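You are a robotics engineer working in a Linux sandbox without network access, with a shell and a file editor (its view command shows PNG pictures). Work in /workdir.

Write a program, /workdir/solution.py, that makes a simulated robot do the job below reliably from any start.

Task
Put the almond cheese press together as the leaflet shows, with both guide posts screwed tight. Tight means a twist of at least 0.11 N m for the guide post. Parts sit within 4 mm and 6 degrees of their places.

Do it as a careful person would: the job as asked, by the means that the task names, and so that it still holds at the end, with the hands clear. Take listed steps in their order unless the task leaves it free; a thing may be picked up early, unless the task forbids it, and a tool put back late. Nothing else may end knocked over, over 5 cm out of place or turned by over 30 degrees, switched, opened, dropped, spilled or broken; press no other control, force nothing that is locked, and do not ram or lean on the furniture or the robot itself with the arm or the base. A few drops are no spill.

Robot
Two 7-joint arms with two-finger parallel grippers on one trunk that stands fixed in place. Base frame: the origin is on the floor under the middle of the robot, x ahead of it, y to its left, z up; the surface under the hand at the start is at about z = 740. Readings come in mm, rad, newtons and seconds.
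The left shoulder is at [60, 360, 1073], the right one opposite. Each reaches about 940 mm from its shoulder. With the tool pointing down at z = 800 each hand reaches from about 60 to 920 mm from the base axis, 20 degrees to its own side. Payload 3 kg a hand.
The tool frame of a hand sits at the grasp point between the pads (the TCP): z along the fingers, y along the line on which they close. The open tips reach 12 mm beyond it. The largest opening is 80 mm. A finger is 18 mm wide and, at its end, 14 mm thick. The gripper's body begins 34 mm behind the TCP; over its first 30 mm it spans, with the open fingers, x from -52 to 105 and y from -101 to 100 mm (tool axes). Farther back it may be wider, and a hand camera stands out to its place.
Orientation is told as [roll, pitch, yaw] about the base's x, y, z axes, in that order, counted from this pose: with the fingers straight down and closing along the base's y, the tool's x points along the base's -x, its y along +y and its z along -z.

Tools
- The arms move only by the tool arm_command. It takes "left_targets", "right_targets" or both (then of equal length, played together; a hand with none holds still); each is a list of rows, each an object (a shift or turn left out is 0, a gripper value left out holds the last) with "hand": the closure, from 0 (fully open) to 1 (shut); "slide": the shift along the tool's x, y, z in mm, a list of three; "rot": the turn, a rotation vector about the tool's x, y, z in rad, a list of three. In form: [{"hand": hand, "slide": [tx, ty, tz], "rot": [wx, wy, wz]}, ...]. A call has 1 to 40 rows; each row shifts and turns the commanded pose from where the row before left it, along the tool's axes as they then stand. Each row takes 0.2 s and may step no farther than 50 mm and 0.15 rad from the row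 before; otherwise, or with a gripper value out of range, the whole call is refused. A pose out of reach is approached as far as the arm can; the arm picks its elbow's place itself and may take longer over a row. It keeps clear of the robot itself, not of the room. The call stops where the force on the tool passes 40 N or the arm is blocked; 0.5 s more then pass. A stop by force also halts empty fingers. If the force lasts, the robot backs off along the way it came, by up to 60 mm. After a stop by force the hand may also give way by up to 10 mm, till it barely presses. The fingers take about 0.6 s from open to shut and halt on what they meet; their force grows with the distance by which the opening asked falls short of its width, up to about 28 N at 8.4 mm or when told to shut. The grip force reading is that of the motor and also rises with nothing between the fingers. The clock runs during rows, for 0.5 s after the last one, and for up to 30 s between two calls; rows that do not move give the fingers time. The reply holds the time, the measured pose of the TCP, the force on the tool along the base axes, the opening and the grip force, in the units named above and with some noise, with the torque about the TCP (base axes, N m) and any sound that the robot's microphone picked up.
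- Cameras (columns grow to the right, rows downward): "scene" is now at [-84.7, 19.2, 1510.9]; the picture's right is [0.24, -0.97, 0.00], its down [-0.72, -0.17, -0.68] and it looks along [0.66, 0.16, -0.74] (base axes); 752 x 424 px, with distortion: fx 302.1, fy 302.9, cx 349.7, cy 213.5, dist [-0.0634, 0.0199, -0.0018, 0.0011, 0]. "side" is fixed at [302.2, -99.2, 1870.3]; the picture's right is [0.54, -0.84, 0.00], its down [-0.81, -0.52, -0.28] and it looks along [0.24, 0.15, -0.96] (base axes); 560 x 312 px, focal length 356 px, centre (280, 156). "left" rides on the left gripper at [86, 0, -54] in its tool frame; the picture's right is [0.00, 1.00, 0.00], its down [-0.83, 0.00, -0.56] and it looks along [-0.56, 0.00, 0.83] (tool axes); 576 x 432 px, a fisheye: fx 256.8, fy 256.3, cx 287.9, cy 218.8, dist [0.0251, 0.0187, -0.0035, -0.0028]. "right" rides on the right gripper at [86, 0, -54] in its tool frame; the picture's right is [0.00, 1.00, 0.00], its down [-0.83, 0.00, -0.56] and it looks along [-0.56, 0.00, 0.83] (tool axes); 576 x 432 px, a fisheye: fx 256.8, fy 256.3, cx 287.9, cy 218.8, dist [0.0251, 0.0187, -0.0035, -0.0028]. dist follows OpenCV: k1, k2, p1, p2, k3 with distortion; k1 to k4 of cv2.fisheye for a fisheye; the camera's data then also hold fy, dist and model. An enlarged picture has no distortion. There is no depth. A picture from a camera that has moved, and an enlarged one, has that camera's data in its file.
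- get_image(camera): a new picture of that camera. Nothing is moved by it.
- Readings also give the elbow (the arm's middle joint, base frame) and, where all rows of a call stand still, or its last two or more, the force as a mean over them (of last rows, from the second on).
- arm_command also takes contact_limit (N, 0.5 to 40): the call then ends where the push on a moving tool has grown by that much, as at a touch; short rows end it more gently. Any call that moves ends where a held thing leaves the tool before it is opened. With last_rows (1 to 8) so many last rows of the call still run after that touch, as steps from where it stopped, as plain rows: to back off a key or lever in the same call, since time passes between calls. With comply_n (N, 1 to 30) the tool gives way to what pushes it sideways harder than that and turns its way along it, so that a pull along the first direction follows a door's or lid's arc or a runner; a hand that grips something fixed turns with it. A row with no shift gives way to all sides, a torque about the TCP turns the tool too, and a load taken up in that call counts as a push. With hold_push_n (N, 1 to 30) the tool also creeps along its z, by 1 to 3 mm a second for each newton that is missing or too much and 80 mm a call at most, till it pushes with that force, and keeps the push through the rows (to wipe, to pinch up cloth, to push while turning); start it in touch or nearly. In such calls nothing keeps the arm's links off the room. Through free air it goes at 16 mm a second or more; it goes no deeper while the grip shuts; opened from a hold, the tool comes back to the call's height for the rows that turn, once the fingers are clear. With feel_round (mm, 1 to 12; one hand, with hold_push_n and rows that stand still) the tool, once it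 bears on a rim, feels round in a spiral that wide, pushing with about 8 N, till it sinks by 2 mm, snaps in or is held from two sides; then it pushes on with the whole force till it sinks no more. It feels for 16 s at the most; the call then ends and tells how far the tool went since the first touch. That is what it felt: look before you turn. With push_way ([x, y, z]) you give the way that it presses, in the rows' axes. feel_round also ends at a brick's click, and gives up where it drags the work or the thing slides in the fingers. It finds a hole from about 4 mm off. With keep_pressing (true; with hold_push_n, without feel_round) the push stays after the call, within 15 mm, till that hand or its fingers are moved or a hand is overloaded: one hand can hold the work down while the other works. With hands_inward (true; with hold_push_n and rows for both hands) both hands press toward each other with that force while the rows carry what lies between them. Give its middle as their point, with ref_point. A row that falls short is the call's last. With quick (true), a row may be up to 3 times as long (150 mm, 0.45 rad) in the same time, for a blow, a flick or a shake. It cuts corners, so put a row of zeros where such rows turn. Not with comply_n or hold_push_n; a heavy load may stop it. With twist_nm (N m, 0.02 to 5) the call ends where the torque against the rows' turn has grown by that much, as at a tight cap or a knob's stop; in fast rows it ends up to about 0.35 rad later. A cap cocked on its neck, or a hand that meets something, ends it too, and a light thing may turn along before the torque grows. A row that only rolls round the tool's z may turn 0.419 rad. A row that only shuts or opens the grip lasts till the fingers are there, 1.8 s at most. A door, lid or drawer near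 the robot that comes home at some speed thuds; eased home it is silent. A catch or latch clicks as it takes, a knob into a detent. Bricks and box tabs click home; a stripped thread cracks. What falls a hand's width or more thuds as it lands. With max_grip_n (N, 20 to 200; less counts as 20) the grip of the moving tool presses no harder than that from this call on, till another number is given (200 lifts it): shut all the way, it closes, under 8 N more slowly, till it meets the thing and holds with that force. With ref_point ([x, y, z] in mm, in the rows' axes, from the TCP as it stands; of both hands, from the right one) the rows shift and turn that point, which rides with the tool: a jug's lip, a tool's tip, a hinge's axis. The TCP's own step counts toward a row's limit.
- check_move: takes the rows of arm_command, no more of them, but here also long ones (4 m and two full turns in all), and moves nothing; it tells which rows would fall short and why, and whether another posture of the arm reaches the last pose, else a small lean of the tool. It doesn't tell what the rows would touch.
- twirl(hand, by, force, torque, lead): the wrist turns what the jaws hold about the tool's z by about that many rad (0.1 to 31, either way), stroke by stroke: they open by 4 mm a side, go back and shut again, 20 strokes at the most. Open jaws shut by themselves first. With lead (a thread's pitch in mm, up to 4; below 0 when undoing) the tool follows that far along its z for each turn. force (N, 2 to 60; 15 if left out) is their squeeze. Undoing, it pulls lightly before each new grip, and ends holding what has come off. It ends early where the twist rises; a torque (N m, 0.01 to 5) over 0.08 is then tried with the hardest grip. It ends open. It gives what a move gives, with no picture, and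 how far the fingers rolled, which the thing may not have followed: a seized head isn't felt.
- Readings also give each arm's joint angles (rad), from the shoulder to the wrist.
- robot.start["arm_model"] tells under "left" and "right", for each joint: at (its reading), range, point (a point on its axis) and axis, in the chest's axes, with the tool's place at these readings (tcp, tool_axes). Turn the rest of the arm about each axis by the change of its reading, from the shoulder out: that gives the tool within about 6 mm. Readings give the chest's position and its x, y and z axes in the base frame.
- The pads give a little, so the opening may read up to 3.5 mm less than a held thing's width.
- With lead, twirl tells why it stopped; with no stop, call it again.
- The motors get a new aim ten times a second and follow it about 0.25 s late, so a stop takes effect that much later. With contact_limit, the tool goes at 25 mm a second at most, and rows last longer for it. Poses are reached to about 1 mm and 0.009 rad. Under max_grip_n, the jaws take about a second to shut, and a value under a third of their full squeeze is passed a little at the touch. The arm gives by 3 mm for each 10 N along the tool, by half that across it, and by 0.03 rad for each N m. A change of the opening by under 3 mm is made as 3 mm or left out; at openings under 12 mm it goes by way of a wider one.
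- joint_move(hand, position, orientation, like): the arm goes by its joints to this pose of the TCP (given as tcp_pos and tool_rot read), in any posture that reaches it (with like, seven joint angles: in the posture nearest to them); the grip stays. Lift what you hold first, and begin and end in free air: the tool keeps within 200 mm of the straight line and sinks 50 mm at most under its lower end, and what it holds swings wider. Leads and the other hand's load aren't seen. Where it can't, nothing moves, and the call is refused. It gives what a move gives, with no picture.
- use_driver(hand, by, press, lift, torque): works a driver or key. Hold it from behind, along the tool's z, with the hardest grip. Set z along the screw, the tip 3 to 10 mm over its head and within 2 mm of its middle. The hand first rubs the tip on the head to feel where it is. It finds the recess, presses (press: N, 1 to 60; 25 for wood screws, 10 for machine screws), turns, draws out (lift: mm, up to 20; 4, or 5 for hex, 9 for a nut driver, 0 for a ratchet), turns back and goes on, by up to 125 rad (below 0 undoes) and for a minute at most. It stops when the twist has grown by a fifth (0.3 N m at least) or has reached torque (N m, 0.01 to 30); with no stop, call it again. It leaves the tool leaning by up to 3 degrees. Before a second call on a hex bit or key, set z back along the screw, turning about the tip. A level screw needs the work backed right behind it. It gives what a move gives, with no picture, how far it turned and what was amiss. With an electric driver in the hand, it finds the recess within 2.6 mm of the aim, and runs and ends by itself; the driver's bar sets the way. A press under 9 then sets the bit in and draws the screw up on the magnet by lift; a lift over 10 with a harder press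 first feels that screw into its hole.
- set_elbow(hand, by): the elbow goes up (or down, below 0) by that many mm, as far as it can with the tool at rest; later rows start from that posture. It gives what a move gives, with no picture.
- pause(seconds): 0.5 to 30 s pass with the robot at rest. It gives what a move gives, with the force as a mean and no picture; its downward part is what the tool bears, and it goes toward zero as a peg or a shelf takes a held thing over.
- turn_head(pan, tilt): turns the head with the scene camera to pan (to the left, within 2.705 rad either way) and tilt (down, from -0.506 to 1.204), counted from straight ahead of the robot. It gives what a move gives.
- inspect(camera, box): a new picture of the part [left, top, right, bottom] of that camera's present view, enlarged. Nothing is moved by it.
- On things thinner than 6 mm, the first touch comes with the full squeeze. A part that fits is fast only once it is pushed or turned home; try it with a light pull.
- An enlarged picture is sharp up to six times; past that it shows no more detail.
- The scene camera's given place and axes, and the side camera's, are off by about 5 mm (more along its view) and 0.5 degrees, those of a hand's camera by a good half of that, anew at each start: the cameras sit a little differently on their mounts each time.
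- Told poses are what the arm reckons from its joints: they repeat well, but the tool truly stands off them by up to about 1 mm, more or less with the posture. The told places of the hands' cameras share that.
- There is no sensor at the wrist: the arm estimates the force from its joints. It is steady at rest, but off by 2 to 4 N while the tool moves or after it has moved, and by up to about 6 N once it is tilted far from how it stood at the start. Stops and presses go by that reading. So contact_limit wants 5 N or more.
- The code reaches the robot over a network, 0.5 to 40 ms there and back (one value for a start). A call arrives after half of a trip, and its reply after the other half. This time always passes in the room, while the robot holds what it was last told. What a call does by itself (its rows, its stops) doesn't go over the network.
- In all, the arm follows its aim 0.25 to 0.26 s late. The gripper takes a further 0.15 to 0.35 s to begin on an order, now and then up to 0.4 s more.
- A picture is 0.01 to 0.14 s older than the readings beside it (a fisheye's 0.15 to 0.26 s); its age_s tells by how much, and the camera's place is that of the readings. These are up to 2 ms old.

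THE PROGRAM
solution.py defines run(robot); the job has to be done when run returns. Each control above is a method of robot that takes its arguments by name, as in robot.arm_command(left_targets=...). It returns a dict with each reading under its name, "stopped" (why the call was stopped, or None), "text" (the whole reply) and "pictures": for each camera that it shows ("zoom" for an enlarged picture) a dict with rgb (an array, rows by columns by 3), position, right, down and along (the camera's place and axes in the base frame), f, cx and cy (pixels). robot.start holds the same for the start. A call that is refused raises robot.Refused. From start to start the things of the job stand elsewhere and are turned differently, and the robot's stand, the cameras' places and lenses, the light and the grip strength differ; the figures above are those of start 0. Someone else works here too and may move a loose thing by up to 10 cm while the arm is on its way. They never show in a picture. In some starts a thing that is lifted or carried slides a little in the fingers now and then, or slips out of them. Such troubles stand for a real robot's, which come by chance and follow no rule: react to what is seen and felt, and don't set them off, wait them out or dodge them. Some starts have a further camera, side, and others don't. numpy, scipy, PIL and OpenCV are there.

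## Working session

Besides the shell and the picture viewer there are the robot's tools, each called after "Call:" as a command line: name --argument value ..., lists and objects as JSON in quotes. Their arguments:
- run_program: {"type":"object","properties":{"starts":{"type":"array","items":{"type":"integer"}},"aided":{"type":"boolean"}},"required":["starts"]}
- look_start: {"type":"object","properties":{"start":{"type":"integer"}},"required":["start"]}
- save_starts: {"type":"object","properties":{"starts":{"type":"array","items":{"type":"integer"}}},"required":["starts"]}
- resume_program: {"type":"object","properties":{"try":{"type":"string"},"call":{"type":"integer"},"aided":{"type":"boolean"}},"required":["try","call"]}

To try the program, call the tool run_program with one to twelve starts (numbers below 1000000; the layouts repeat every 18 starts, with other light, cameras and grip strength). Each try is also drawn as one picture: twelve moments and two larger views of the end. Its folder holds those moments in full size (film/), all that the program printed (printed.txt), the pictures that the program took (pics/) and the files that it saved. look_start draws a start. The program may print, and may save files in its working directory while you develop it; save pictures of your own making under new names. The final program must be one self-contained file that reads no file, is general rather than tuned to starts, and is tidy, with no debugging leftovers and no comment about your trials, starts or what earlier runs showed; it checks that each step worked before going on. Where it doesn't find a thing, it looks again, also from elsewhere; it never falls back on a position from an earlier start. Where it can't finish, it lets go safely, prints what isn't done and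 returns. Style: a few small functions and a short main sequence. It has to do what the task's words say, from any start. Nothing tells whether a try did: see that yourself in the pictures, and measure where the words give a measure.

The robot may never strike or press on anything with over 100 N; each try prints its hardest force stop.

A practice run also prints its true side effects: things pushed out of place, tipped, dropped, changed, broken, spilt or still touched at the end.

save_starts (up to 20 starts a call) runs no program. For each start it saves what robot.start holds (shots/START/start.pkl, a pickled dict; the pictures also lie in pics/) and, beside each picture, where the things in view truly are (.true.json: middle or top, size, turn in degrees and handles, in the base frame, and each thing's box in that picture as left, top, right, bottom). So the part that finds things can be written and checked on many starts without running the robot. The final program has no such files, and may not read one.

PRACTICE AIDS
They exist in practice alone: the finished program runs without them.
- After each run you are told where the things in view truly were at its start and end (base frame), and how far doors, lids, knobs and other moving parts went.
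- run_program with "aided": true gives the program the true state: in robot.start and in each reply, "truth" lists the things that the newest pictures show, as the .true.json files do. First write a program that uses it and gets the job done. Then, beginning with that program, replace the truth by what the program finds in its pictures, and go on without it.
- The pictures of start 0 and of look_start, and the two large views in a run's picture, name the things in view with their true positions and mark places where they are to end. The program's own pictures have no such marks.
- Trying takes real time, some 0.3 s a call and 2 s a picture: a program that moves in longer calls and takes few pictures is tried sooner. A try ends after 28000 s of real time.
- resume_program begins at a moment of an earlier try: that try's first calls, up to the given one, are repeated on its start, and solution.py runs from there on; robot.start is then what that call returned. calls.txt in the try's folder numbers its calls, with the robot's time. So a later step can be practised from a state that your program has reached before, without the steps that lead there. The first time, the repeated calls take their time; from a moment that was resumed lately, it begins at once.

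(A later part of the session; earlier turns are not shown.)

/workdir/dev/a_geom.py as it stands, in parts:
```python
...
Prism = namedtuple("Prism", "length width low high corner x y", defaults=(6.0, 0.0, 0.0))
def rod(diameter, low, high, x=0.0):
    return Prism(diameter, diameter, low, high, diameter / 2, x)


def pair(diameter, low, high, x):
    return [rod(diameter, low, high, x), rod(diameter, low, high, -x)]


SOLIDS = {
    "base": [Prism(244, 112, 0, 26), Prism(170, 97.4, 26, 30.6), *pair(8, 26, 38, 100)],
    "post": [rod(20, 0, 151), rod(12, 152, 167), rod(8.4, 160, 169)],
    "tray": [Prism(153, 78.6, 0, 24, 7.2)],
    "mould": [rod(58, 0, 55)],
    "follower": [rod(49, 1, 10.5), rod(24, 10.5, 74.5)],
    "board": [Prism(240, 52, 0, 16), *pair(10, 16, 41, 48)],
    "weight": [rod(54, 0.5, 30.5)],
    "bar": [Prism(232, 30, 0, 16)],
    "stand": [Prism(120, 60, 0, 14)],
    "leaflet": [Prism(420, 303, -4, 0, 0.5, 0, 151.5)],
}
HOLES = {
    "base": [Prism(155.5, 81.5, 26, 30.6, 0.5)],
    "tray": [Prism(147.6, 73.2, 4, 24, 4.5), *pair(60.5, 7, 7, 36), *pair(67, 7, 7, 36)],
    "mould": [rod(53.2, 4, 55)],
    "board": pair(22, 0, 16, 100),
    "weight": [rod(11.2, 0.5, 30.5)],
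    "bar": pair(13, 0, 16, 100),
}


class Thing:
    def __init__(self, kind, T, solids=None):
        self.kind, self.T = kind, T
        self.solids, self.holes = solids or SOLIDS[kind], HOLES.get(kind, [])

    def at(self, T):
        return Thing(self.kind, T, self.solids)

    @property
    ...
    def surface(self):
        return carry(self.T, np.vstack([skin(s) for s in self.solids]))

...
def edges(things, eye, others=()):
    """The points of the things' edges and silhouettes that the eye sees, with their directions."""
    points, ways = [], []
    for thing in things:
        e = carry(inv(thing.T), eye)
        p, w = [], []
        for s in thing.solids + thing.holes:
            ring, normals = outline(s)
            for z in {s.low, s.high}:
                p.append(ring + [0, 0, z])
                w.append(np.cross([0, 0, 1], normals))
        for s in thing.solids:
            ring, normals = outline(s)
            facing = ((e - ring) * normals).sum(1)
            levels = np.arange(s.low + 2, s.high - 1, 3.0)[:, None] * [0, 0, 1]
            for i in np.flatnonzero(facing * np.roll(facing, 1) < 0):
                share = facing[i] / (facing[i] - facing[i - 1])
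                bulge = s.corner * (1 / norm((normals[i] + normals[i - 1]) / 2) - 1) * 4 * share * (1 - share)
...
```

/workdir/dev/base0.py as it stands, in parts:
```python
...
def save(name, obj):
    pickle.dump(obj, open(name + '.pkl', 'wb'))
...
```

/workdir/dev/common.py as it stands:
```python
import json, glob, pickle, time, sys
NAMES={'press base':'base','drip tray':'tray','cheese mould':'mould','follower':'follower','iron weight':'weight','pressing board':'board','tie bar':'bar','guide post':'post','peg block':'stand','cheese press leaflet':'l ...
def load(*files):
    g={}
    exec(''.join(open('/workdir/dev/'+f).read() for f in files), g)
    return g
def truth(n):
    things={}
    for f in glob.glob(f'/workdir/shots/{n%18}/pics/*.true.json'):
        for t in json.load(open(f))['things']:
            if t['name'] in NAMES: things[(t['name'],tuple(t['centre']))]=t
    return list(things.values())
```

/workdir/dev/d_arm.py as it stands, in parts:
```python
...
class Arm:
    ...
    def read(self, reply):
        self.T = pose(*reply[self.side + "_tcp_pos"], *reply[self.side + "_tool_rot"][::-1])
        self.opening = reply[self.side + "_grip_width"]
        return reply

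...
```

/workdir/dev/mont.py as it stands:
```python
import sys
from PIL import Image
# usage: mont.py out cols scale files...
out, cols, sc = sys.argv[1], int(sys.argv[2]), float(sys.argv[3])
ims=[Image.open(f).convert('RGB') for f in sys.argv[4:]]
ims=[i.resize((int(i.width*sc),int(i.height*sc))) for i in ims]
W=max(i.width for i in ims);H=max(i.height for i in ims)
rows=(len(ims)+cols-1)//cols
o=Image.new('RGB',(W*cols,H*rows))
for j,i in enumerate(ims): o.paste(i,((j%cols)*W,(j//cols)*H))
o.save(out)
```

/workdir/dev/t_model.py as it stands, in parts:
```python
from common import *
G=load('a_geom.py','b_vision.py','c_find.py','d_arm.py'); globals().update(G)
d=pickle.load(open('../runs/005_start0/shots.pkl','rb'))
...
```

```bash
cd /workdir; grep -E "fit[0-9]+ (mould|tray|follower|post|base)" runs/008_start1/log.txt | cut -c1-230 | tail -42
```

```text
      fit16 post(685.5 428.0 754.3 | 1.737 0.000 0.000) d [-0.30 0.72 0.69 | 0.0000 0.0000 -0.0000] q 0.86 like 0.56 TRUE [685.0, 429.0] z[754.0, 923.0] yaw -80.0 tilt 0 err [ 0.54 -1.04]
      fit17 post(700.7 361.2 787.3 | -0.881 -0.084 0.001) d [0.02 0.74 -0.24 | 0.0015 0.0063 -0.0001] q 0.70 like 0.60 TRUE [696.0, 366.0] z[783.0, 952.0] yaw -80.0 tilt 0 err [ 4.74 -4.78]
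      fit18 base(655.2 124.8 739.5 | 1.652 0.000 0.000) d [-0.17 0.53 0.07 | 0.0000 0.0000 0.0053] q 0.81 like 0.75 TRUE [654.0, 126.0] z[740.0, 779.0] yaw -85.0 tilt 0 err [ 1.22 -1.16]
      fit19 post(661.0 30.9 799.8 | -1.230 0.076 -0.007) d [-0.50 -0.92 0.34 | -0.0063 -0.0030 0.0000] q 0.89 like 0.64 TRUE [663.0, 25.0] z[799.0, 969.0] yaw -100.0 tilt 5 err [-2.02  5.89]
    fit20 post(663.1 25.4 766.2 | -1.228 0.002 0.005) d [-0.29 -0.19 0.68 | 0.0048 0.0018 -0.0000] q 0.13 like 0.07 TRUE [660.0, 23.0] z[766.0, 935.0] yaw -96.0 tilt 0 err [3.09 2.38]
      fit21 post(684.6 428.8 754.7 | -0.619 0.000 0.000) d [-1.27 0.09 0.42 | 0.0000 0.0000 -0.0000] q 0.84 like 0.57 TRUE [685.0, 429.0] z[754.0, 923.0] yaw -80.0 tilt 0 err [-0.44 -0.23]
      fit22 post(686.5 427.5 781.4 | -0.619 -0.000 -0.003) d [-1.13 0.81 2.13 | -0.0014 -0.0155 -0.0000] q 0.85 like 0.59 TRUE [685.0, 429.0] z[783.0, 952.0] yaw -80.0 tilt 0 err [ 1.5  -1.47]
      fit23 base(654.0 122.2 739.8 | 1.647 0.000 0.000) d [0.29 -0.33 0.30 | 0.0000 0.0000 -0.0004] q 0.85 like 0.79 TRUE [652.0, 123.0] z[740.0, 779.0] yaw -86.0 tilt 0 err [ 2.03 -0.85]
      fit24 post(645.6 222.3 804.9 | -0.974 -0.005 -0.001) d [-0.53 -0.01 0.45 | -0.0008 -0.0041 -0.0000] q 0.90 like 0.53 TRUE [644.0, 224.0] z[805.0, 974.0] yaw -100.0 tilt 0 err [ 1.59 -1.67]
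    fit25 post(643.8 222.9 766.3 | -0.971 -0.001 -0.000) d [-2.35 -1.58 0.43 | -0.0003 -0.0013 -0.0000] q 0.92 like 0.53 TRUE [643.0, 224.0] z[766.0, 935.0] yaw -99.0 tilt 0 err [ 0.8  -1.09]
      fit26 tray(454.4 378.4 739.7 | -0.002 0.000 0.000) d [0.75 0.67 -0.70 | 0.0000 0.0000 0.0008] q 0.83 like 0.82 TRUE [449.0, 379.0] z[740.0, 764.0] yaw 0.0 tilt 0 err [ 5.41 -0.55]
      fit29 tray(456.0 378.0 768.8 | 0.003 0.003 -0.004) d [0.50 -0.15 0.98 | -0.0039 0.0015 0.0054] q 0.85 like 0.64 TRUE [449.0, 379.0] z[769.0, 794.0] yaw 0.0 tilt 0 err [ 7.05 -1.01]
      fit30 base(652.1 122.8 739.2 | 1.656 0.000 0.000) d [-0.79 0.48 -0.65 | 0.0000 0.0000 -0.0004] q 0.66 like 0.00 TRUE [651.0, 124.0] z[740.0, 779.0] yaw -85.0 tilt 0 err [ 1.12 -1.17]
      fit31 tray(652.2 128.1 795.9 | -1.486 0.006 -0.002) d [-0.17 0.08 0.24 | -0.0052 -0.0087 -0.0014] q 0.82 like 0.65 TRUE [651.0, 130.0] z[796.0, 820.0] yaw -86.0 tilt 0 err [ 1.16 -1.86]
    fit32 tray(652.6 123.8 765.1 | -1.479 0.008 0.007) d [-0.89 0.57 -0.06 | 0.0069 0.0079 0.0062] q 0.93 like 0.84 TRUE [652.0, 125.0] z[766.0, 790.0] yaw -85.0 tilt 0 err [ 0.61 -1.24]
      fit33 mould(606.6 -78.2 740.0 | -1.309 0.000 0.000) d [-0.62 -0.65 0.14 | 0.0000 0.0000 -0.0000] q 0.81 like 0.79 TRUE [606.0, -78.0] z[740.0, 795.0] yaw -162.0 tilt 0 err [ 0.63 -0.15]
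      fit35 mould(438.9 -95.8 739.9 | 0.000 0.000 0.000) d [0.44 0.27 0.27 | 0.0000 0.0000 0.0000] q 0.76 like 0.83 TRUE [438.0, -95.0] z[740.0, 795.0] yaw 32.0 tilt 0 err [ 0.89 -0.82]
      fit36 follower(702.8 -227.5 738.3 | 0.000 0.000 0.000) d [1.09 -1.94 -1.36 | 0.0000 0.0000 0.0000] q 0.91 like 0.74 TRUE [701.0, -225.0] z[740.0, 815.0] yaw 148.0 tilt 0 err [ 1.82 -2.53]
      fit39 mould(607.7 -78.3 768.4 | -1.309 0.019 0.015) d [-1.88 1.36 0.98 | 0.0151 0.0190 0.0000] q 0.75 like 0.57 TRUE [607.0, -77.0] z[769.0, 824.0] yaw -162.0 tilt 0 err [ 0.66 -1.28]
      fit40 tray(651.6 124.3 767.0 | -1.478 0.008 0.007) d [-0.59 -0.95 1.85 | -0.0000 0.0000 0.0061] q 0.94 like 0.00 TRUE [652.0, 125.0] z[766.0, 790.0] yaw -85.0 tilt 0 err [-0.4  -0.75]
      fit41 mould(648.7 159.9 816.3 | -0.955 -0.004 0.014) d [-0.17 0.26 0.29 | 0.0038 0.0129 -0.0002] q 0.75 like 0.51 TRUE [647.0, 162.0] z[816.0, 872.0] yaw -141.0 tilt 1 err [ 1.67 -2.07]
    fit42 mould(648.2 160.4 769.9 | -0.954 0.004 0.001) d [-0.28 0.10 1.41 | -0.0089 0.0004 0.0000] q 0.87 like 0.60 TRUE [647.0, 161.0] z[770.0, 825.0] yaw -141.0 tilt 0 err [ 1.16 -0.63]
      fit43 mould(438.7 -94.3 739.6 | 1.309 0.000 0.000) d [-0.02 0.14 -0.28 | 0.0000 0.0000 0.0000] q 0.90 like 0.82 TRUE [438.0, -95.0] z[740.0, 795.0] yaw 32.0 tilt 0 err [0.75 0.7 ]
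      fit46 mould(438.4 -94.1 769.5 | 1.309 -0.006 -0.001) d [-0.10 0.41 0.01 | -0.0009 0.0072 0.0000] q 0.98 like 0.59 TRUE [438.0, -95.0] z[770.0, 825.0] yaw 32.0 tilt 0 err [0.37 0.94]
      fit47 tray(650.8 119.7 767.1 | -1.484 0.008 0.007) d [0.01 -0.80 0.15 | -0.0001 0.0001 0.0138] q 1.00 like 0.65 TRUE [651.0, 124.0] z[766.0, 790.0] yaw -85.0 tilt 0 err [-0.2  -4.32]
      fit48 mould(653.2 84.3 815.7 | 1.135 -0.008 -0.007) d [-0.02 0.21 0.07 | 0.0009 -0.0000 -0.0000] q 0.92 like 0.55 TRUE [653.0, 83.0] z[816.0, 871.0] yaw 21.0 tilt 0 err [0.25 1.28]
    fit49 mould(654.5 85.7 766.7 | 1.134 -0.024 0.002) d [1.96 0.31 -1.32 | 0.0037 -0.0133 0.0000] q 0.56 like 0.33 TRUE [654.0, 84.0] z[770.0, 825.0] yaw 22.0 tilt 0 err [0.47 1.73]
      fit50 follower(702.2 -223.4 737.4 | 1.047 0.000 0.000) d [1.39 -0.26 -0.95 | 0.0000 0.0000 -0.0000] q 0.87 like 0.80 TRUE [701.0, -225.0] z[740.0, 815.0] yaw 148.0 tilt 0 err [1.24 1.55]
      fit52 follower(702.5 -223.6 768.9 | 1.047 0.028 -0.004) d [-0.89 -0.72 0.00 | -0.0042 0.0135 -0.0001] q 0.87 like 0.63 TRUE [702.0, -225.0] z[770.0, 845.0] yaw 148.0 tilt 0 err [0.53 1.41]
      fit53 mould(648.0 160.6 769.8 | -0.960 0.004 0.001) d [0.02 0.46 -0.23 | -0.0000 0.0000 0.0000] q 0.93 like 0.74 TRUE [647.0, 160.0] z[770.0, 825.0] yaw -142.0 tilt 0 err [0.97 0.57]
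      fit54 follower(649.8 159.8 850.0 | 2.447 0.001 -0.009) d [-0.99 -0.22 0.73 | -0.0009 0.0000 -0.0000] q 0.78 like 0.58 TRUE [650.0, 159.0] z[850.0, 927.0] yaw -131.0 tilt 2 err [-0.23  0.84]
    fit55 follower(648.9 160.6 772.7 | 2.443 0.001 0.001) d [-0.68 -0.58 -0.07 | 0.0032 0.0043 -0.0001] q 0.78 like 0.00 TRUE [648.0, 161.0] z[774.0, 849.0] yaw -132.0 tilt 0 err [ 0.87 -0.43]
        fit56 follower(926.8 -191.9 739.5 | -2.880 0.000 0.000) d [0.55 0.31 -0.26 | 0.0000 0.0000 0.0000] q 0.95 like 0.79 TRUE [926.0, -193.0] z[740.0, 815.0] yaw -93.0 tilt 0 err [0.83 1.1 ]
        fit58 follower(926.4 -191.4 769.1 | -2.877 0.003 -0.003) d [-0.02 -0.36 -0.05 | -0.0021 0.0033 0.0020] q 1.00 like 0.75 TRUE [926.0, -192.0] z[770.0, 845.0] yaw -93.0 tilt 0 err [0.44 0.61]
        fit59 follower(549.7 -98.8 765.0 | 2.096 -0.002 0.000) d [-0.12 0.10 0.50 | -0.0021 -0.0032 0.0019] q 1.00 like 0.73 TRUE [550.0, -99.0] z[766.0, 841.0] yaw -168.0 tilt 0 err [-0.28  0.24]
        fit60 follower(551.2 -99.8 739.6 | 2.094 -0.002 0.000) d [-0.60 -0.33 0.89 | 0.0000 0.0000 0.0000] q 0.96 like 0.78 TRUE [550.0, -100.0] z[740.0, 815.0] yaw -168.0 tilt 0 err [1.21 0.19]
      fit63 follower(551.0 -98.3 738.1 | 1.309 -0.001 0.001) d [0.01 0.20 -1.53 | 0.0000 -0.0000 -0.0000] q 0.86 like 0.80 TRUE [550.0, -100.0] z[740.0, 815.0] yaw -168.0 tilt 0 err [1.02 1.75]
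      fit66 follower(550.3 -98.3 767.8 | 1.309 0.035 0.007) d [-1.02 0.95 1.59 | 0.0054 -0.0392 0.0006] q 0.78 like 0.59 TRUE [550.0, -100.0] z[769.0, 844.0] yaw -168.0 tilt 0 err [0.28 1.68]
      fit67 mould(656.4 87.4 767.7 | 1.134 -0.024 0.002) d [-0.65 1.28 1.24 | 0.0000 -0.0000 0.0000] q 0.73 like 0.62 TRUE [654.0, 84.0] z[770.0, 825.0] yaw 22.0 tilt 0 err [2.4  3.41]
      fit68 follower(656.6 86.5 847.8 | 1.139 -0.026 -0.005) d [-1.15 -0.40 1.09 | -0.0056 -0.0161 -0.0002] q 0.86 like 0.59 TRUE [655.0, 83.0] z[847.0, 926.0] yaw -178.0 tilt 3 err [1.59 3.45]
    fit69 follower(656.2 86.7 773.1 | 1.134 -0.006 -0.002) d [-0.61 -0.07 2.37 | -0.0036 0.0177 -0.0000] q 0.92 like 0.00 TRUE [656.0, 86.0] z[774.0, 849.0] yaw -178.0 tilt 0 err [0.17 0.71]
      fit74 base(652.2 120.4 742.2 | 1.651 0.000 0.000) d [0.00 0.00 0.00 | 0.0000 0.0000 -0.0000] q 0.00 like 0.00 TRUE [651.0, 124.0] z[740.0, 779.0] yaw -85.0 tilt 0 err [ 1.24 -3.57]
```

```bash
cd /workdir; grep -A1 -E "twirl" runs/008_start[01]/log.txt | cut -c1-900; cat runs/008_start1/printed.txt | cut -c1-400 | tail -20; python3 dev/mont.py pics/m.png 4 0.55 runs/008_start1/fit0{16,17,19,22,25,29,39,52}.jpg
```

```text
runs/008_start0/log.txt:      #99 t206 twirl l 0 {'hand': 'left', 'by': 30, 'force': 20, 'torque': 0.2, 'lead': 1.25} [650.9, -37.8, 909.6] [-0.007, 0.005, 2.105] F [-1.1, -2.0, -0.2] w 31.3 0.0 
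runs/008_start0/log.txt-         TEXT fingers rolled: 18.5 / strokes: 7
runs/008_start0/log.txt:      #100 t250 twirl l 0 {'hand': 'left', 'by': 30, 'force': 20, 'torque': 0.2, 'lead': 1.25} [650.1, -37.7, 909.0] [0.0, 0.006, -1.372] F [0.2, -0.8, -2.0] w 31.3 0.1 the twist at the wrist rose to the torque asked for
runs/008_start0/log.txt-         TEXT fingers rolled: 6.528 / strokes: 5 / stopped: the twist at the wrist rose to the torque asked for
--
runs/008_start0/log.txt:      #129 t340 twirl l 0 {'hand': 'left', 'by': 30, 'force': 20, 'torque': 0.2, 'lead': 1.25} [621.1, 170.9, 911.4] [0.002, 0.014, 1.985] F [-1.0, -1.9, -1.8] w 31.5 0.0 
runs/008_start0/log.txt-         TEXT fingers rolled: 18.85 / strokes: 7
runs/008_start0/log.txt:      #130 t390 twirl l 0 {'hand': 'left', 'by': 30, 'force': 20, 'torque': 0.2, 'lead': 1.25} [621.3, 170.4, 910.8] [0.0, -0.016, -1.553] F [-1.3, -0.8, -1.7] w 31.1 0.0 the twist at the wrist rose to the torque asked for
runs/008_start0/log.txt-         TEXT fingers rolled: 6.353 / strokes: 6 / stopped: the twist at the wrist rose to the torque asked for
--
runs/008_start1/log.txt:      #99 t206 twirl l 0 {'hand': 'left', 'by': 30, 'force': 20, 'torque': 0.2, 'lead': 1.25} [660.7, 22.9, 911.9] [0.002, 0.014, 2.087] F [0.0, -1.5, 0.1] w 31.3 0.0 
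runs/008_start1/log.txt-         TEXT fingers rolled: 18.675 / strokes: 7
runs/008_start1/log.txt:      #100 t252 twirl l 0 {'hand': 'left', 'by': 30, 'force': 20, 'torque': 0.2, 'lead': 1.25} [659.7, 23.1, 910.9] [0.004, -0.014, -1.501] F [0.9, -0.2, 0.0] w 31.1 0.1 the twist at the wrist rose to the torque asked for
runs/008_start1/log.txt-         TEXT fingers rolled: 6.545 / strokes: 5 / stopped: the twist at the wrist rose to the torque asked for
--
runs/008_start1/log.txt:      #126 t339 twirl l 0 {'hand': 'left', 'by': 30, 'force': 20, 'torque': 0.2, 'lead': 1.25} [643.5, 222.7, 912.8] [-0.01, -0.011, 2.174] F [1.5, -0.1, -1.8] w 31.5 0.0 
runs/008_start1/log.txt-         TEXT fingers rolled: 18.85 / strokes: 7
runs/008_start1/log.txt:      #127 t382 twirl l 0 {'hand': 'left', 'by': 30, 'force': 20, 'torque': 0.2, 'lead': 1.25} [642.7, 223.0, 912.3] [0.003, 0.01, -1.239] F [1.5, -1.2, -1.0] w 31.3 0.1 the twist at the wrist rose to the torque asked for
runs/008_start1/log.txt-         TEXT fingers rolled: 6.353 / strokes: 5 / stopped: the twist at the wrist rose to the torque asked for
 f(*a, **k)
  File "solution.py", line 920, in fit
    insert(cell, way, support, step.depth)
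    ~~~~~~^^^^^^^^^^^^^^^^^^^^^^^^^^^^^^^^
  File "solution.py", line 1022, in g
    return f(*a, **k)
  File "solution.py", line 893, in insert
    sight(cell, arm, support, lifted(way.end @ inv(arm.hold), depth + 25))
    ~~~~~^^^^^^^^^^^^^^^^^^^^^^^^^^^^^^^^^^^^^^^^^^^^^^^^^^^^^^^^^^^^^^^^^
  File "solution.py", line 1022, in g
    return f(*a, **k)
  File "solution.py", line 878, in sight
    raise Trouble(f"the {support.kind} is not where it was")
<run_path>.Trouble: the base is not where it was

real 944 s cpu 38 s
```

View /workdir/pics/m.png

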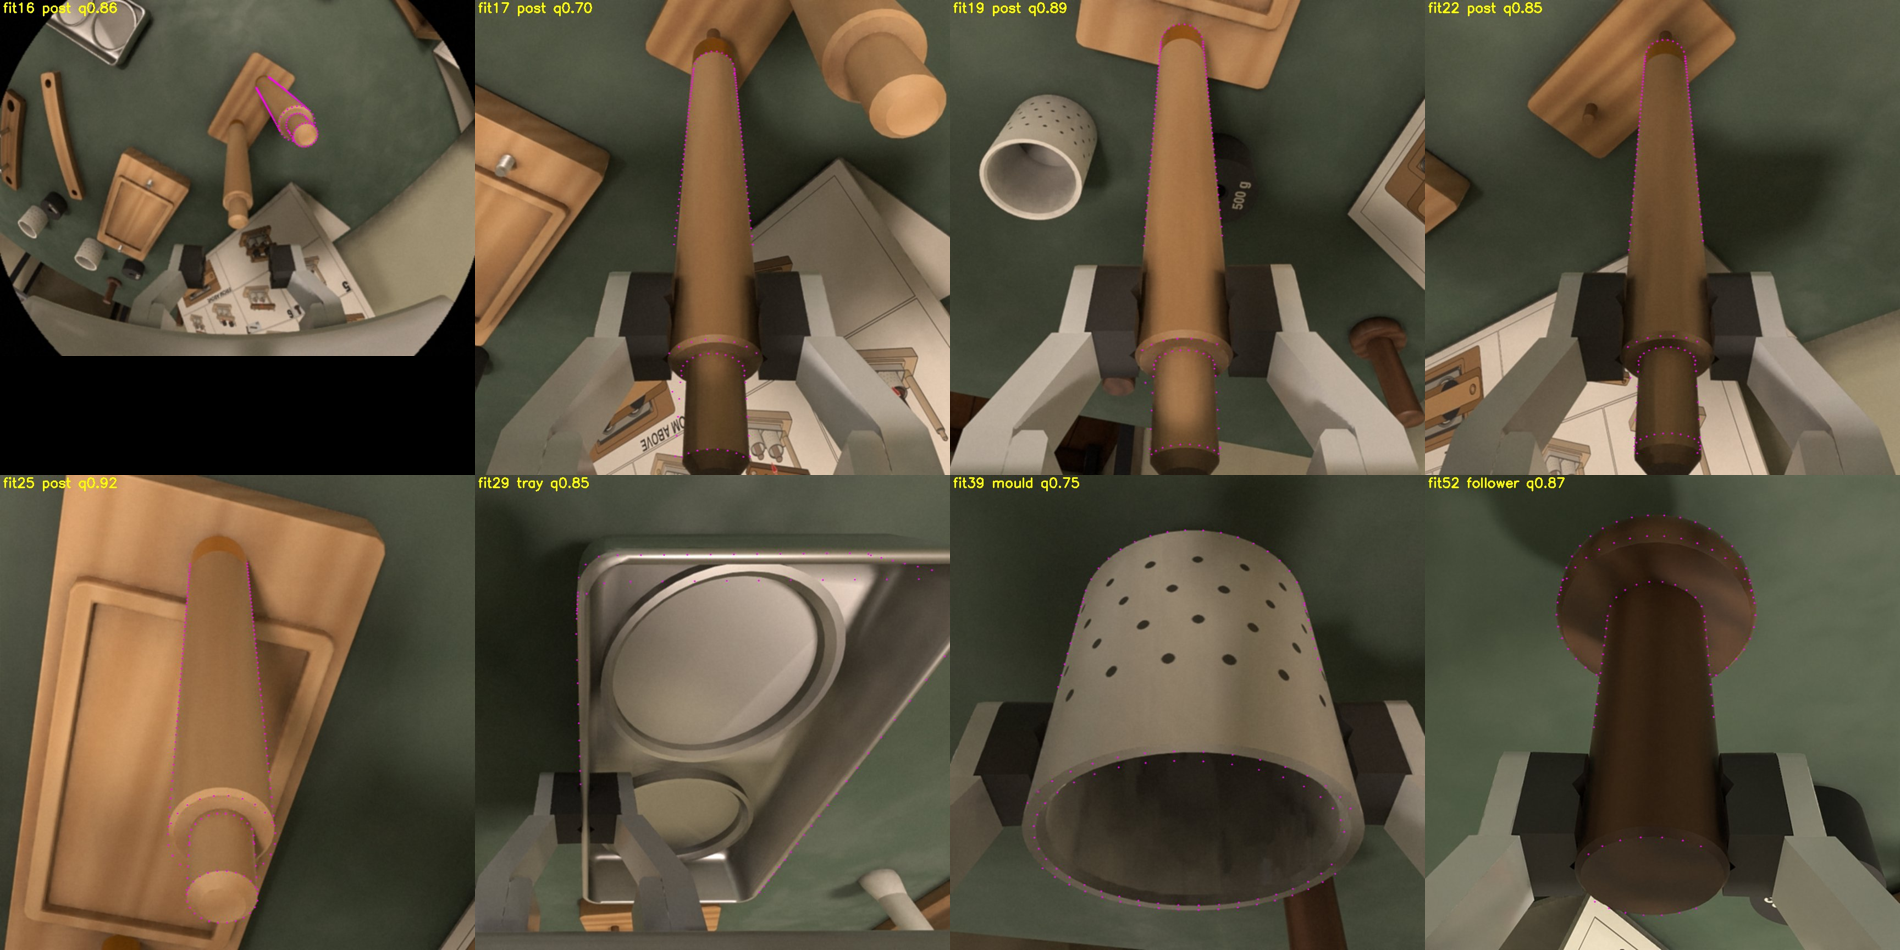

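```bash
cd /workdir/dev; python3 - <<'E'
s=open('a_geom.py').read()
a=s.index('SOLIDS = {'); b=s.index('class Thing:')
s=s[:a]+'''SOLIDS = {
    "base": [Prism(244, 112, 0, 26), Prism(170, 97.4, 26, 30.6), *pair(8, 26, 37.5, 100), *pair(6, 30, 39, 100)],
    "post": [rod(20, 0, 151.5), rod(17, 150, 153), rod(12, 153, 167), rod(8, 160, 169)],
    "tray": [Prism(153, 78.6, 0, 24, 7.2)],
    "mould": [rod(58, 0, 55)],
    "follower": [rod(49, 1, 10), rod(46, 5, 11.5), rod(24, 11.5, 73.5), rod(21, 70, 75)],
    "board": [Prism(240, 52, 0, 16), *pair(10, 16, 40.5, 48), *pair(7, 30, 42, 48)],
    "weight": [rod(54, 0.5, 30.5)],
    "bar": [Prism(232, 30, 0, 16)],
    "stand": [Prism(120, 60, 0, 14)],
    "leaflet": [Prism(420, 303, -4, 0, 0.5, 0, 151.5)],
}
# Cavities and, where they have no height, mere lines on the surface.
HOLES = {
    "base": [Prism(155.5, 81.5, 26, 30.6, 0.5)],
    "post": [rod(20, 10, 10)],
    "tray": [Prism(148, 73.6, 4, 24, 4.5), *pair(60, 4, 4, 38), *pair(63, 9, 9, 38)],
    "mould": [rod(50, 4, 53.5), rod(53, 53.5, 55)],
    "board": pair(22, 0, 16, 100),
    "weight": [rod(11.2, 0.5, 29), rod(14, 29, 31)],
    "bar": pair(13, 0, 16, 100),
}


'''+s[b:]
open('a_geom.py','w').write(s)
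E
python3 t_model.py post follower; cp ../pics/m.png ../pics/m2.png; python3 -c "
from PIL import Image
i=Image.open('/workdir/pics/m.png'); w,h=i.size
o=Image.new('RGB',(2*w,h//2)); o.paste(i.crop((0,0,w,h//2)),(0,0)); o.paste(i.crop((0,h//2,w,h)),(w,0)); o.resize((2000,1000),Image.LANCZOS).save('/workdir/pics/m.png')"
```

```text
post [627.45198244 332.85820219 756.3930637 ] 0.74235807860262 [np.float64(0.45), np.float64(0.35), np.float64(0.48), np.float64(0.33)]
follower [ 527.65977266 -139.30526869  739.54156224] 0.8305785123966942 [np.float64(0.65), np.float64(0.56), np.float64(0.58), np.float64(0.66)]
```

View /workdir/pics/m.png

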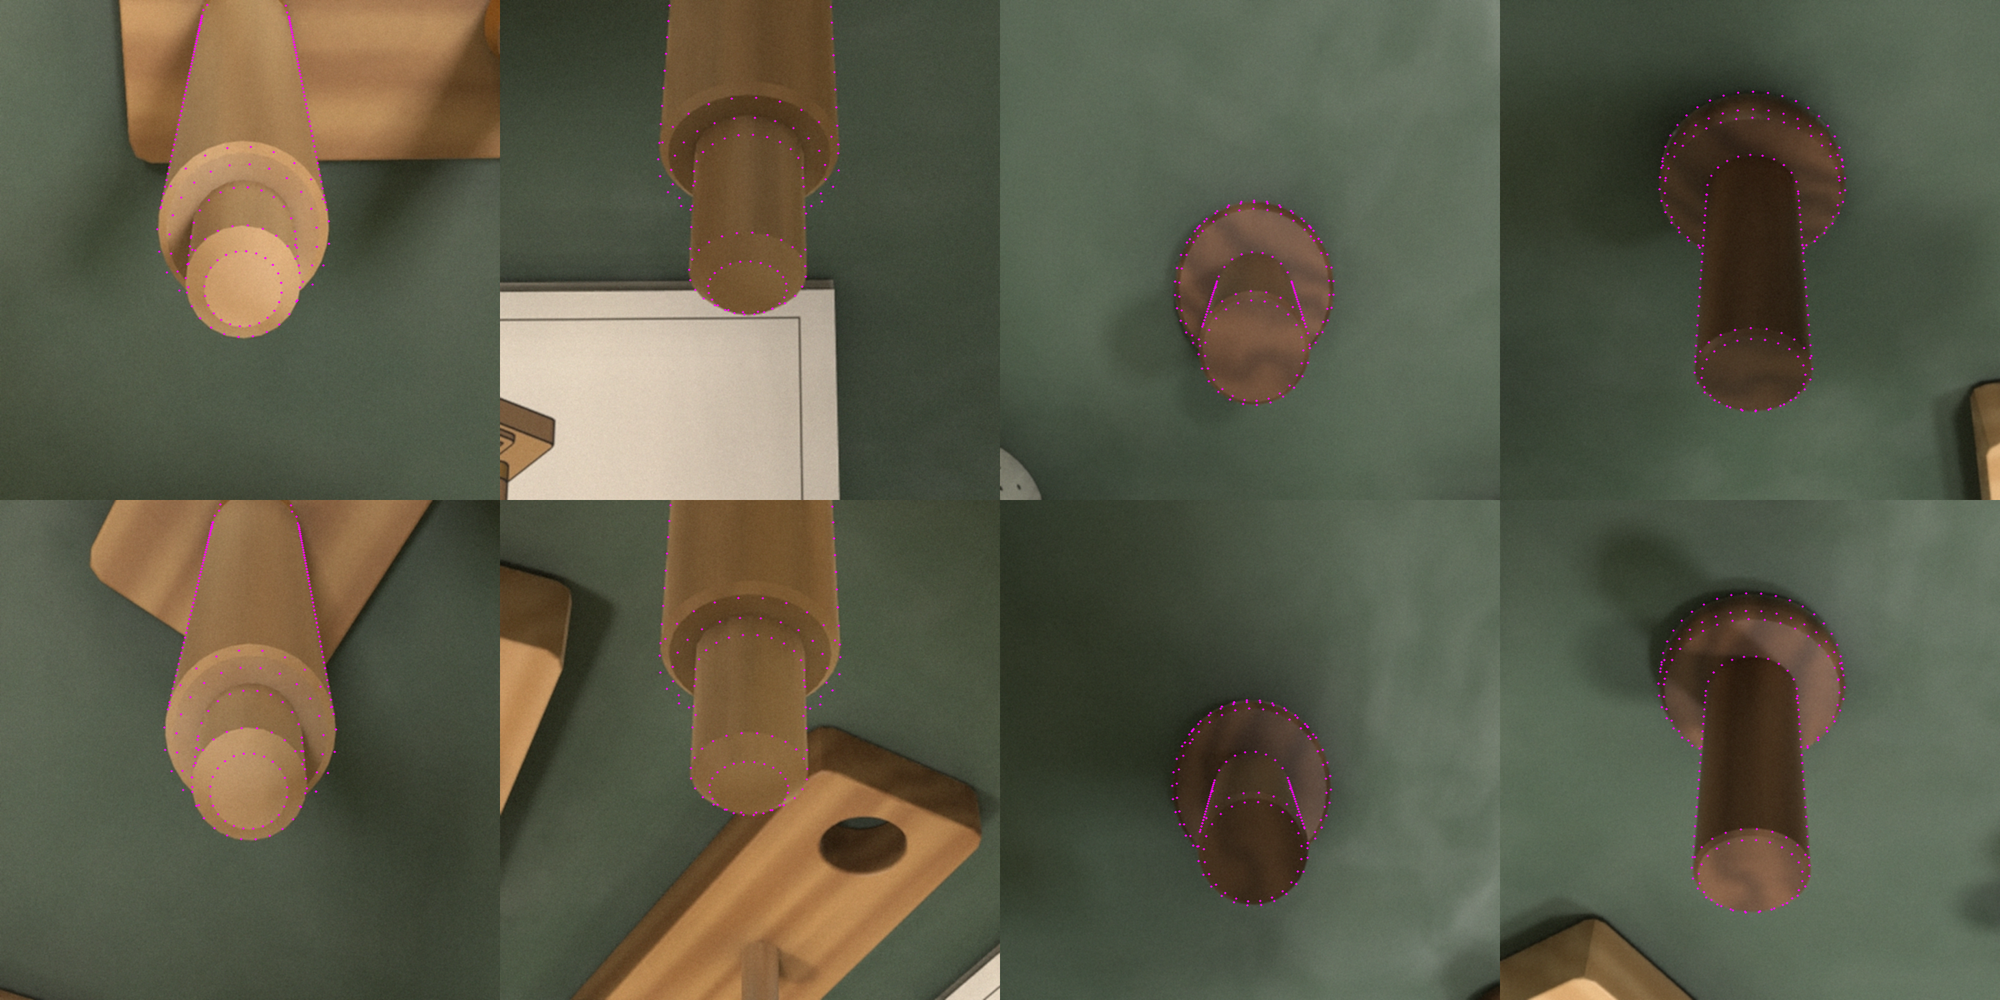

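```bash
cd /workdir/dev; sed -i 's/"post": \[rod(20, 0, 151.5), rod(17, 150, 153), rod(12, 153, 167)/"post": [rod(20, 0, 149.5), rod(17, 140, 151), rod(12, 151, 167)/; s/rod(49, 1, 10), rod(46, 5, 11.5), rod(24, 11.5, 73.5), rod(21, 70, 75)/rod(49, 1.5, 10.5), rod(46, 5, 12), rod(24, 12, 74), rod(22, 70, 75)/' a_geom.py
cat > q.sh <<'E'
python3 t_model.py "$@"; python3 -c "
from PIL import Image
i=Image.open('/workdir/pics/m.png'); w,h=i.size
o=Image.new('RGB',(2*w,h//2)); o.paste(i.crop((0,0,w,h//2)),(0,0)); o.paste(i.crop((0,h//2,w,h)),(w,0)); o.resize((2000,1000),Image.LANCZOS).save('/workdir/pics/m.png')"
E
bash q.sh mould weight
```

```text
mould [ 605.33956829 -253.90728977  739.30226104] 0.7209612817089452 [np.float64(0.56), np.float64(0.63), np.float64(0.54), np.float64(0.66)]
weight [ 753.13735381 -122.48602029  739.63236938] 0.7897091722595079 [np.float64(0.53), np.float64(0.55), np.float64(0.55)]
```

View /workdir/pics/m.png

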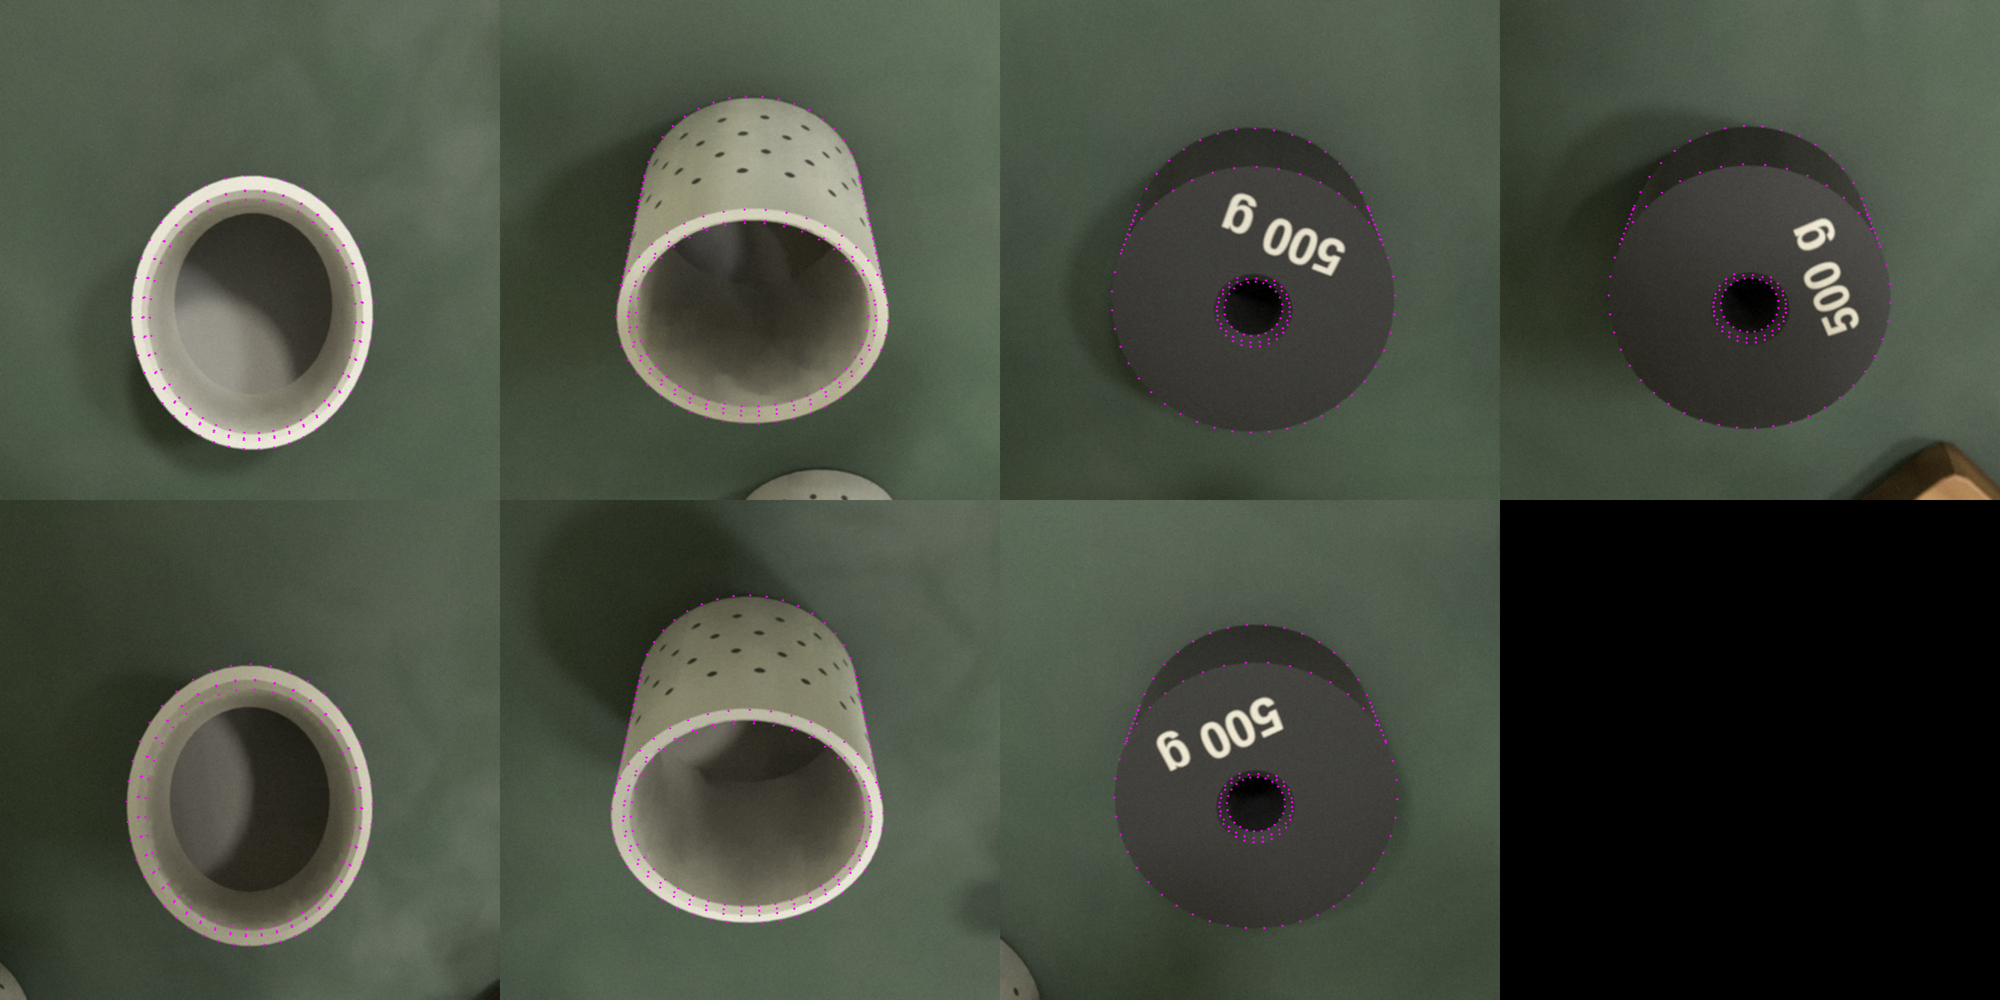

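```bash
cd /workdir/dev; python3 - <<'E'
s=open('a_geom.py').read()
a=s.index('# Cavities and'); b=s.index('class Thing:')
s=s[:a]+'''# Cavities and, where they have no height, mere lines on the surface.
HOLES = {
    "base": [Prism(155.5, 81.5, 26, 30.6, 0.5)],
    "post": [rod(20, 10, 10)],
    "tray": [Prism(148, 73.6, 3, 24, 4.5), *pair(60, 4.5, 4.5, 38), *pair(63, 9, 9, 38)],
    "mould": [rod(53, 4, 55), rod(50, 52, 52)],
    "board": pair(22, 0, 16, 100),
    "weight": [rod(14.5, 0, 31), rod(11.2, 29, 29)],
    "bar": pair(13, 0, 16, 100),
}


'''+s[b:]
s=s.replace('''            for z in {s.low, s.high}:
''','''            for z in (s.high,) if s in thing.holes else (s.low, s.high):
''').replace('rod(54, 0.5, 30.5)','rod(54, 0, 31)')
open('a_geom.py','w').write(s)
E
bash q.sh tray board; grep -h "joint" ../runs/0*/log.txt | cut -c1-200 | head -20; grep -h "joint angles" ../runs/009_start1/log.txt | head -2;  head -5 ../runs/009_start1/log.txt
```

```text
tray [465.51418117 455.0953471  741.91668023] 0.8196605374823197 [np.float64(0.89), np.float64(0.87), np.float64(0.72), np.float64(0.58)]
board [772.31764495  67.34245197 738.75634224] 0.8150619637750238 [np.float64(0.76), np.float64(0.72), np.float64(0.55), np.float64(0.5)]
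     TEXT left joints allow a turn about the tool's z of: [4.189, -2.443]
     TEXT right joints allow a turn about the tool's z of: [1.745, -4.014]
     TEXT right joints allow a turn about the tool's z of: [2.269, -4.189]
       TEXT right joints allow a turn about the tool's z of: [1.92, -3.665]
       TEXT right joints allow a turn about the tool's z of: [1.92, -3.665]
       TEXT right joints allow a turn about the tool's z of: [1.92, -3.665]
       TEXT right joints allow a turn about the tool's z of: [0.349, -5.76]
       TEXT right joints allow a turn about the tool's z of: [0.349, -5.76]
       TEXT right joints allow a turn about the tool's z of: [1.222, -5.061]
       TEXT right joints allow a turn about the tool's z of: [1.222, -5.061]
       TEXT right joints allow a turn about the tool's z of: [2.094, -4.189]
       TEXT right joints allow a turn about the tool's z of: [2.094, -4.189]
       TEXT right joints allow a turn about the tool's z of: [2.967, -2.793]
       TEXT right joints allow a turn about the tool's z of: [2.967, -2.793]
       TEXT right joints allow a turn about the tool's z of: [4.014, -2.269]
       TEXT right joints allow a turn about the tool's z of: [4.014, -2.269]
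       TEXT right joints allow a turn about the tool's z of: [2.443, -4.189]
       TEXT left joints allow a turn about the tool's z of: [3.665, -2.094]
       TEXT left joints allow a turn about the tool's z of: [3.665, -2.094]
       TEXT left joints allow a turn about the tool's z of: [2.094, -4.363]
big err [ 0.3 -0.5  0.8] [ 1.35  4.81 -2.99] foot [-0.39 -0.31  0.8 ] [0.206, 0.019, 0.105, 2.236, -0.003, 0.89, -0.89]
still err [ 0.1 -0.4  0.7] [2.64 4.25 1.01] foot [-0.51 -0.02  0.7 ] [0.206, 0.019, 0.105, 2.238, -0.003, 0.89, -0.887]
still err [ 0.1 -0.4  0.7] [2.64 4.25 1.01] foot [-0.51 -0.02  0.7 ] [0.206, 0.019, 0.105, 2.238, -0.003, 0.89, -0.887]
still err [ 0.1 -0.4  0.7] [2.64 4.25 1.01] foot [-0.51 -0.02  0.7 ] [0.206, 0.019, 0.105, 2.238, -0.003, 0.89, -0.887]
x+0.4 err [-0.3 -0.4  0.7] [2.64 4.25 1.01] foot [-0.91 -0.02  0.7 ] [0.206, 0.019, 0.105, 2.238, -0.003, 0.89, -0.887]
```

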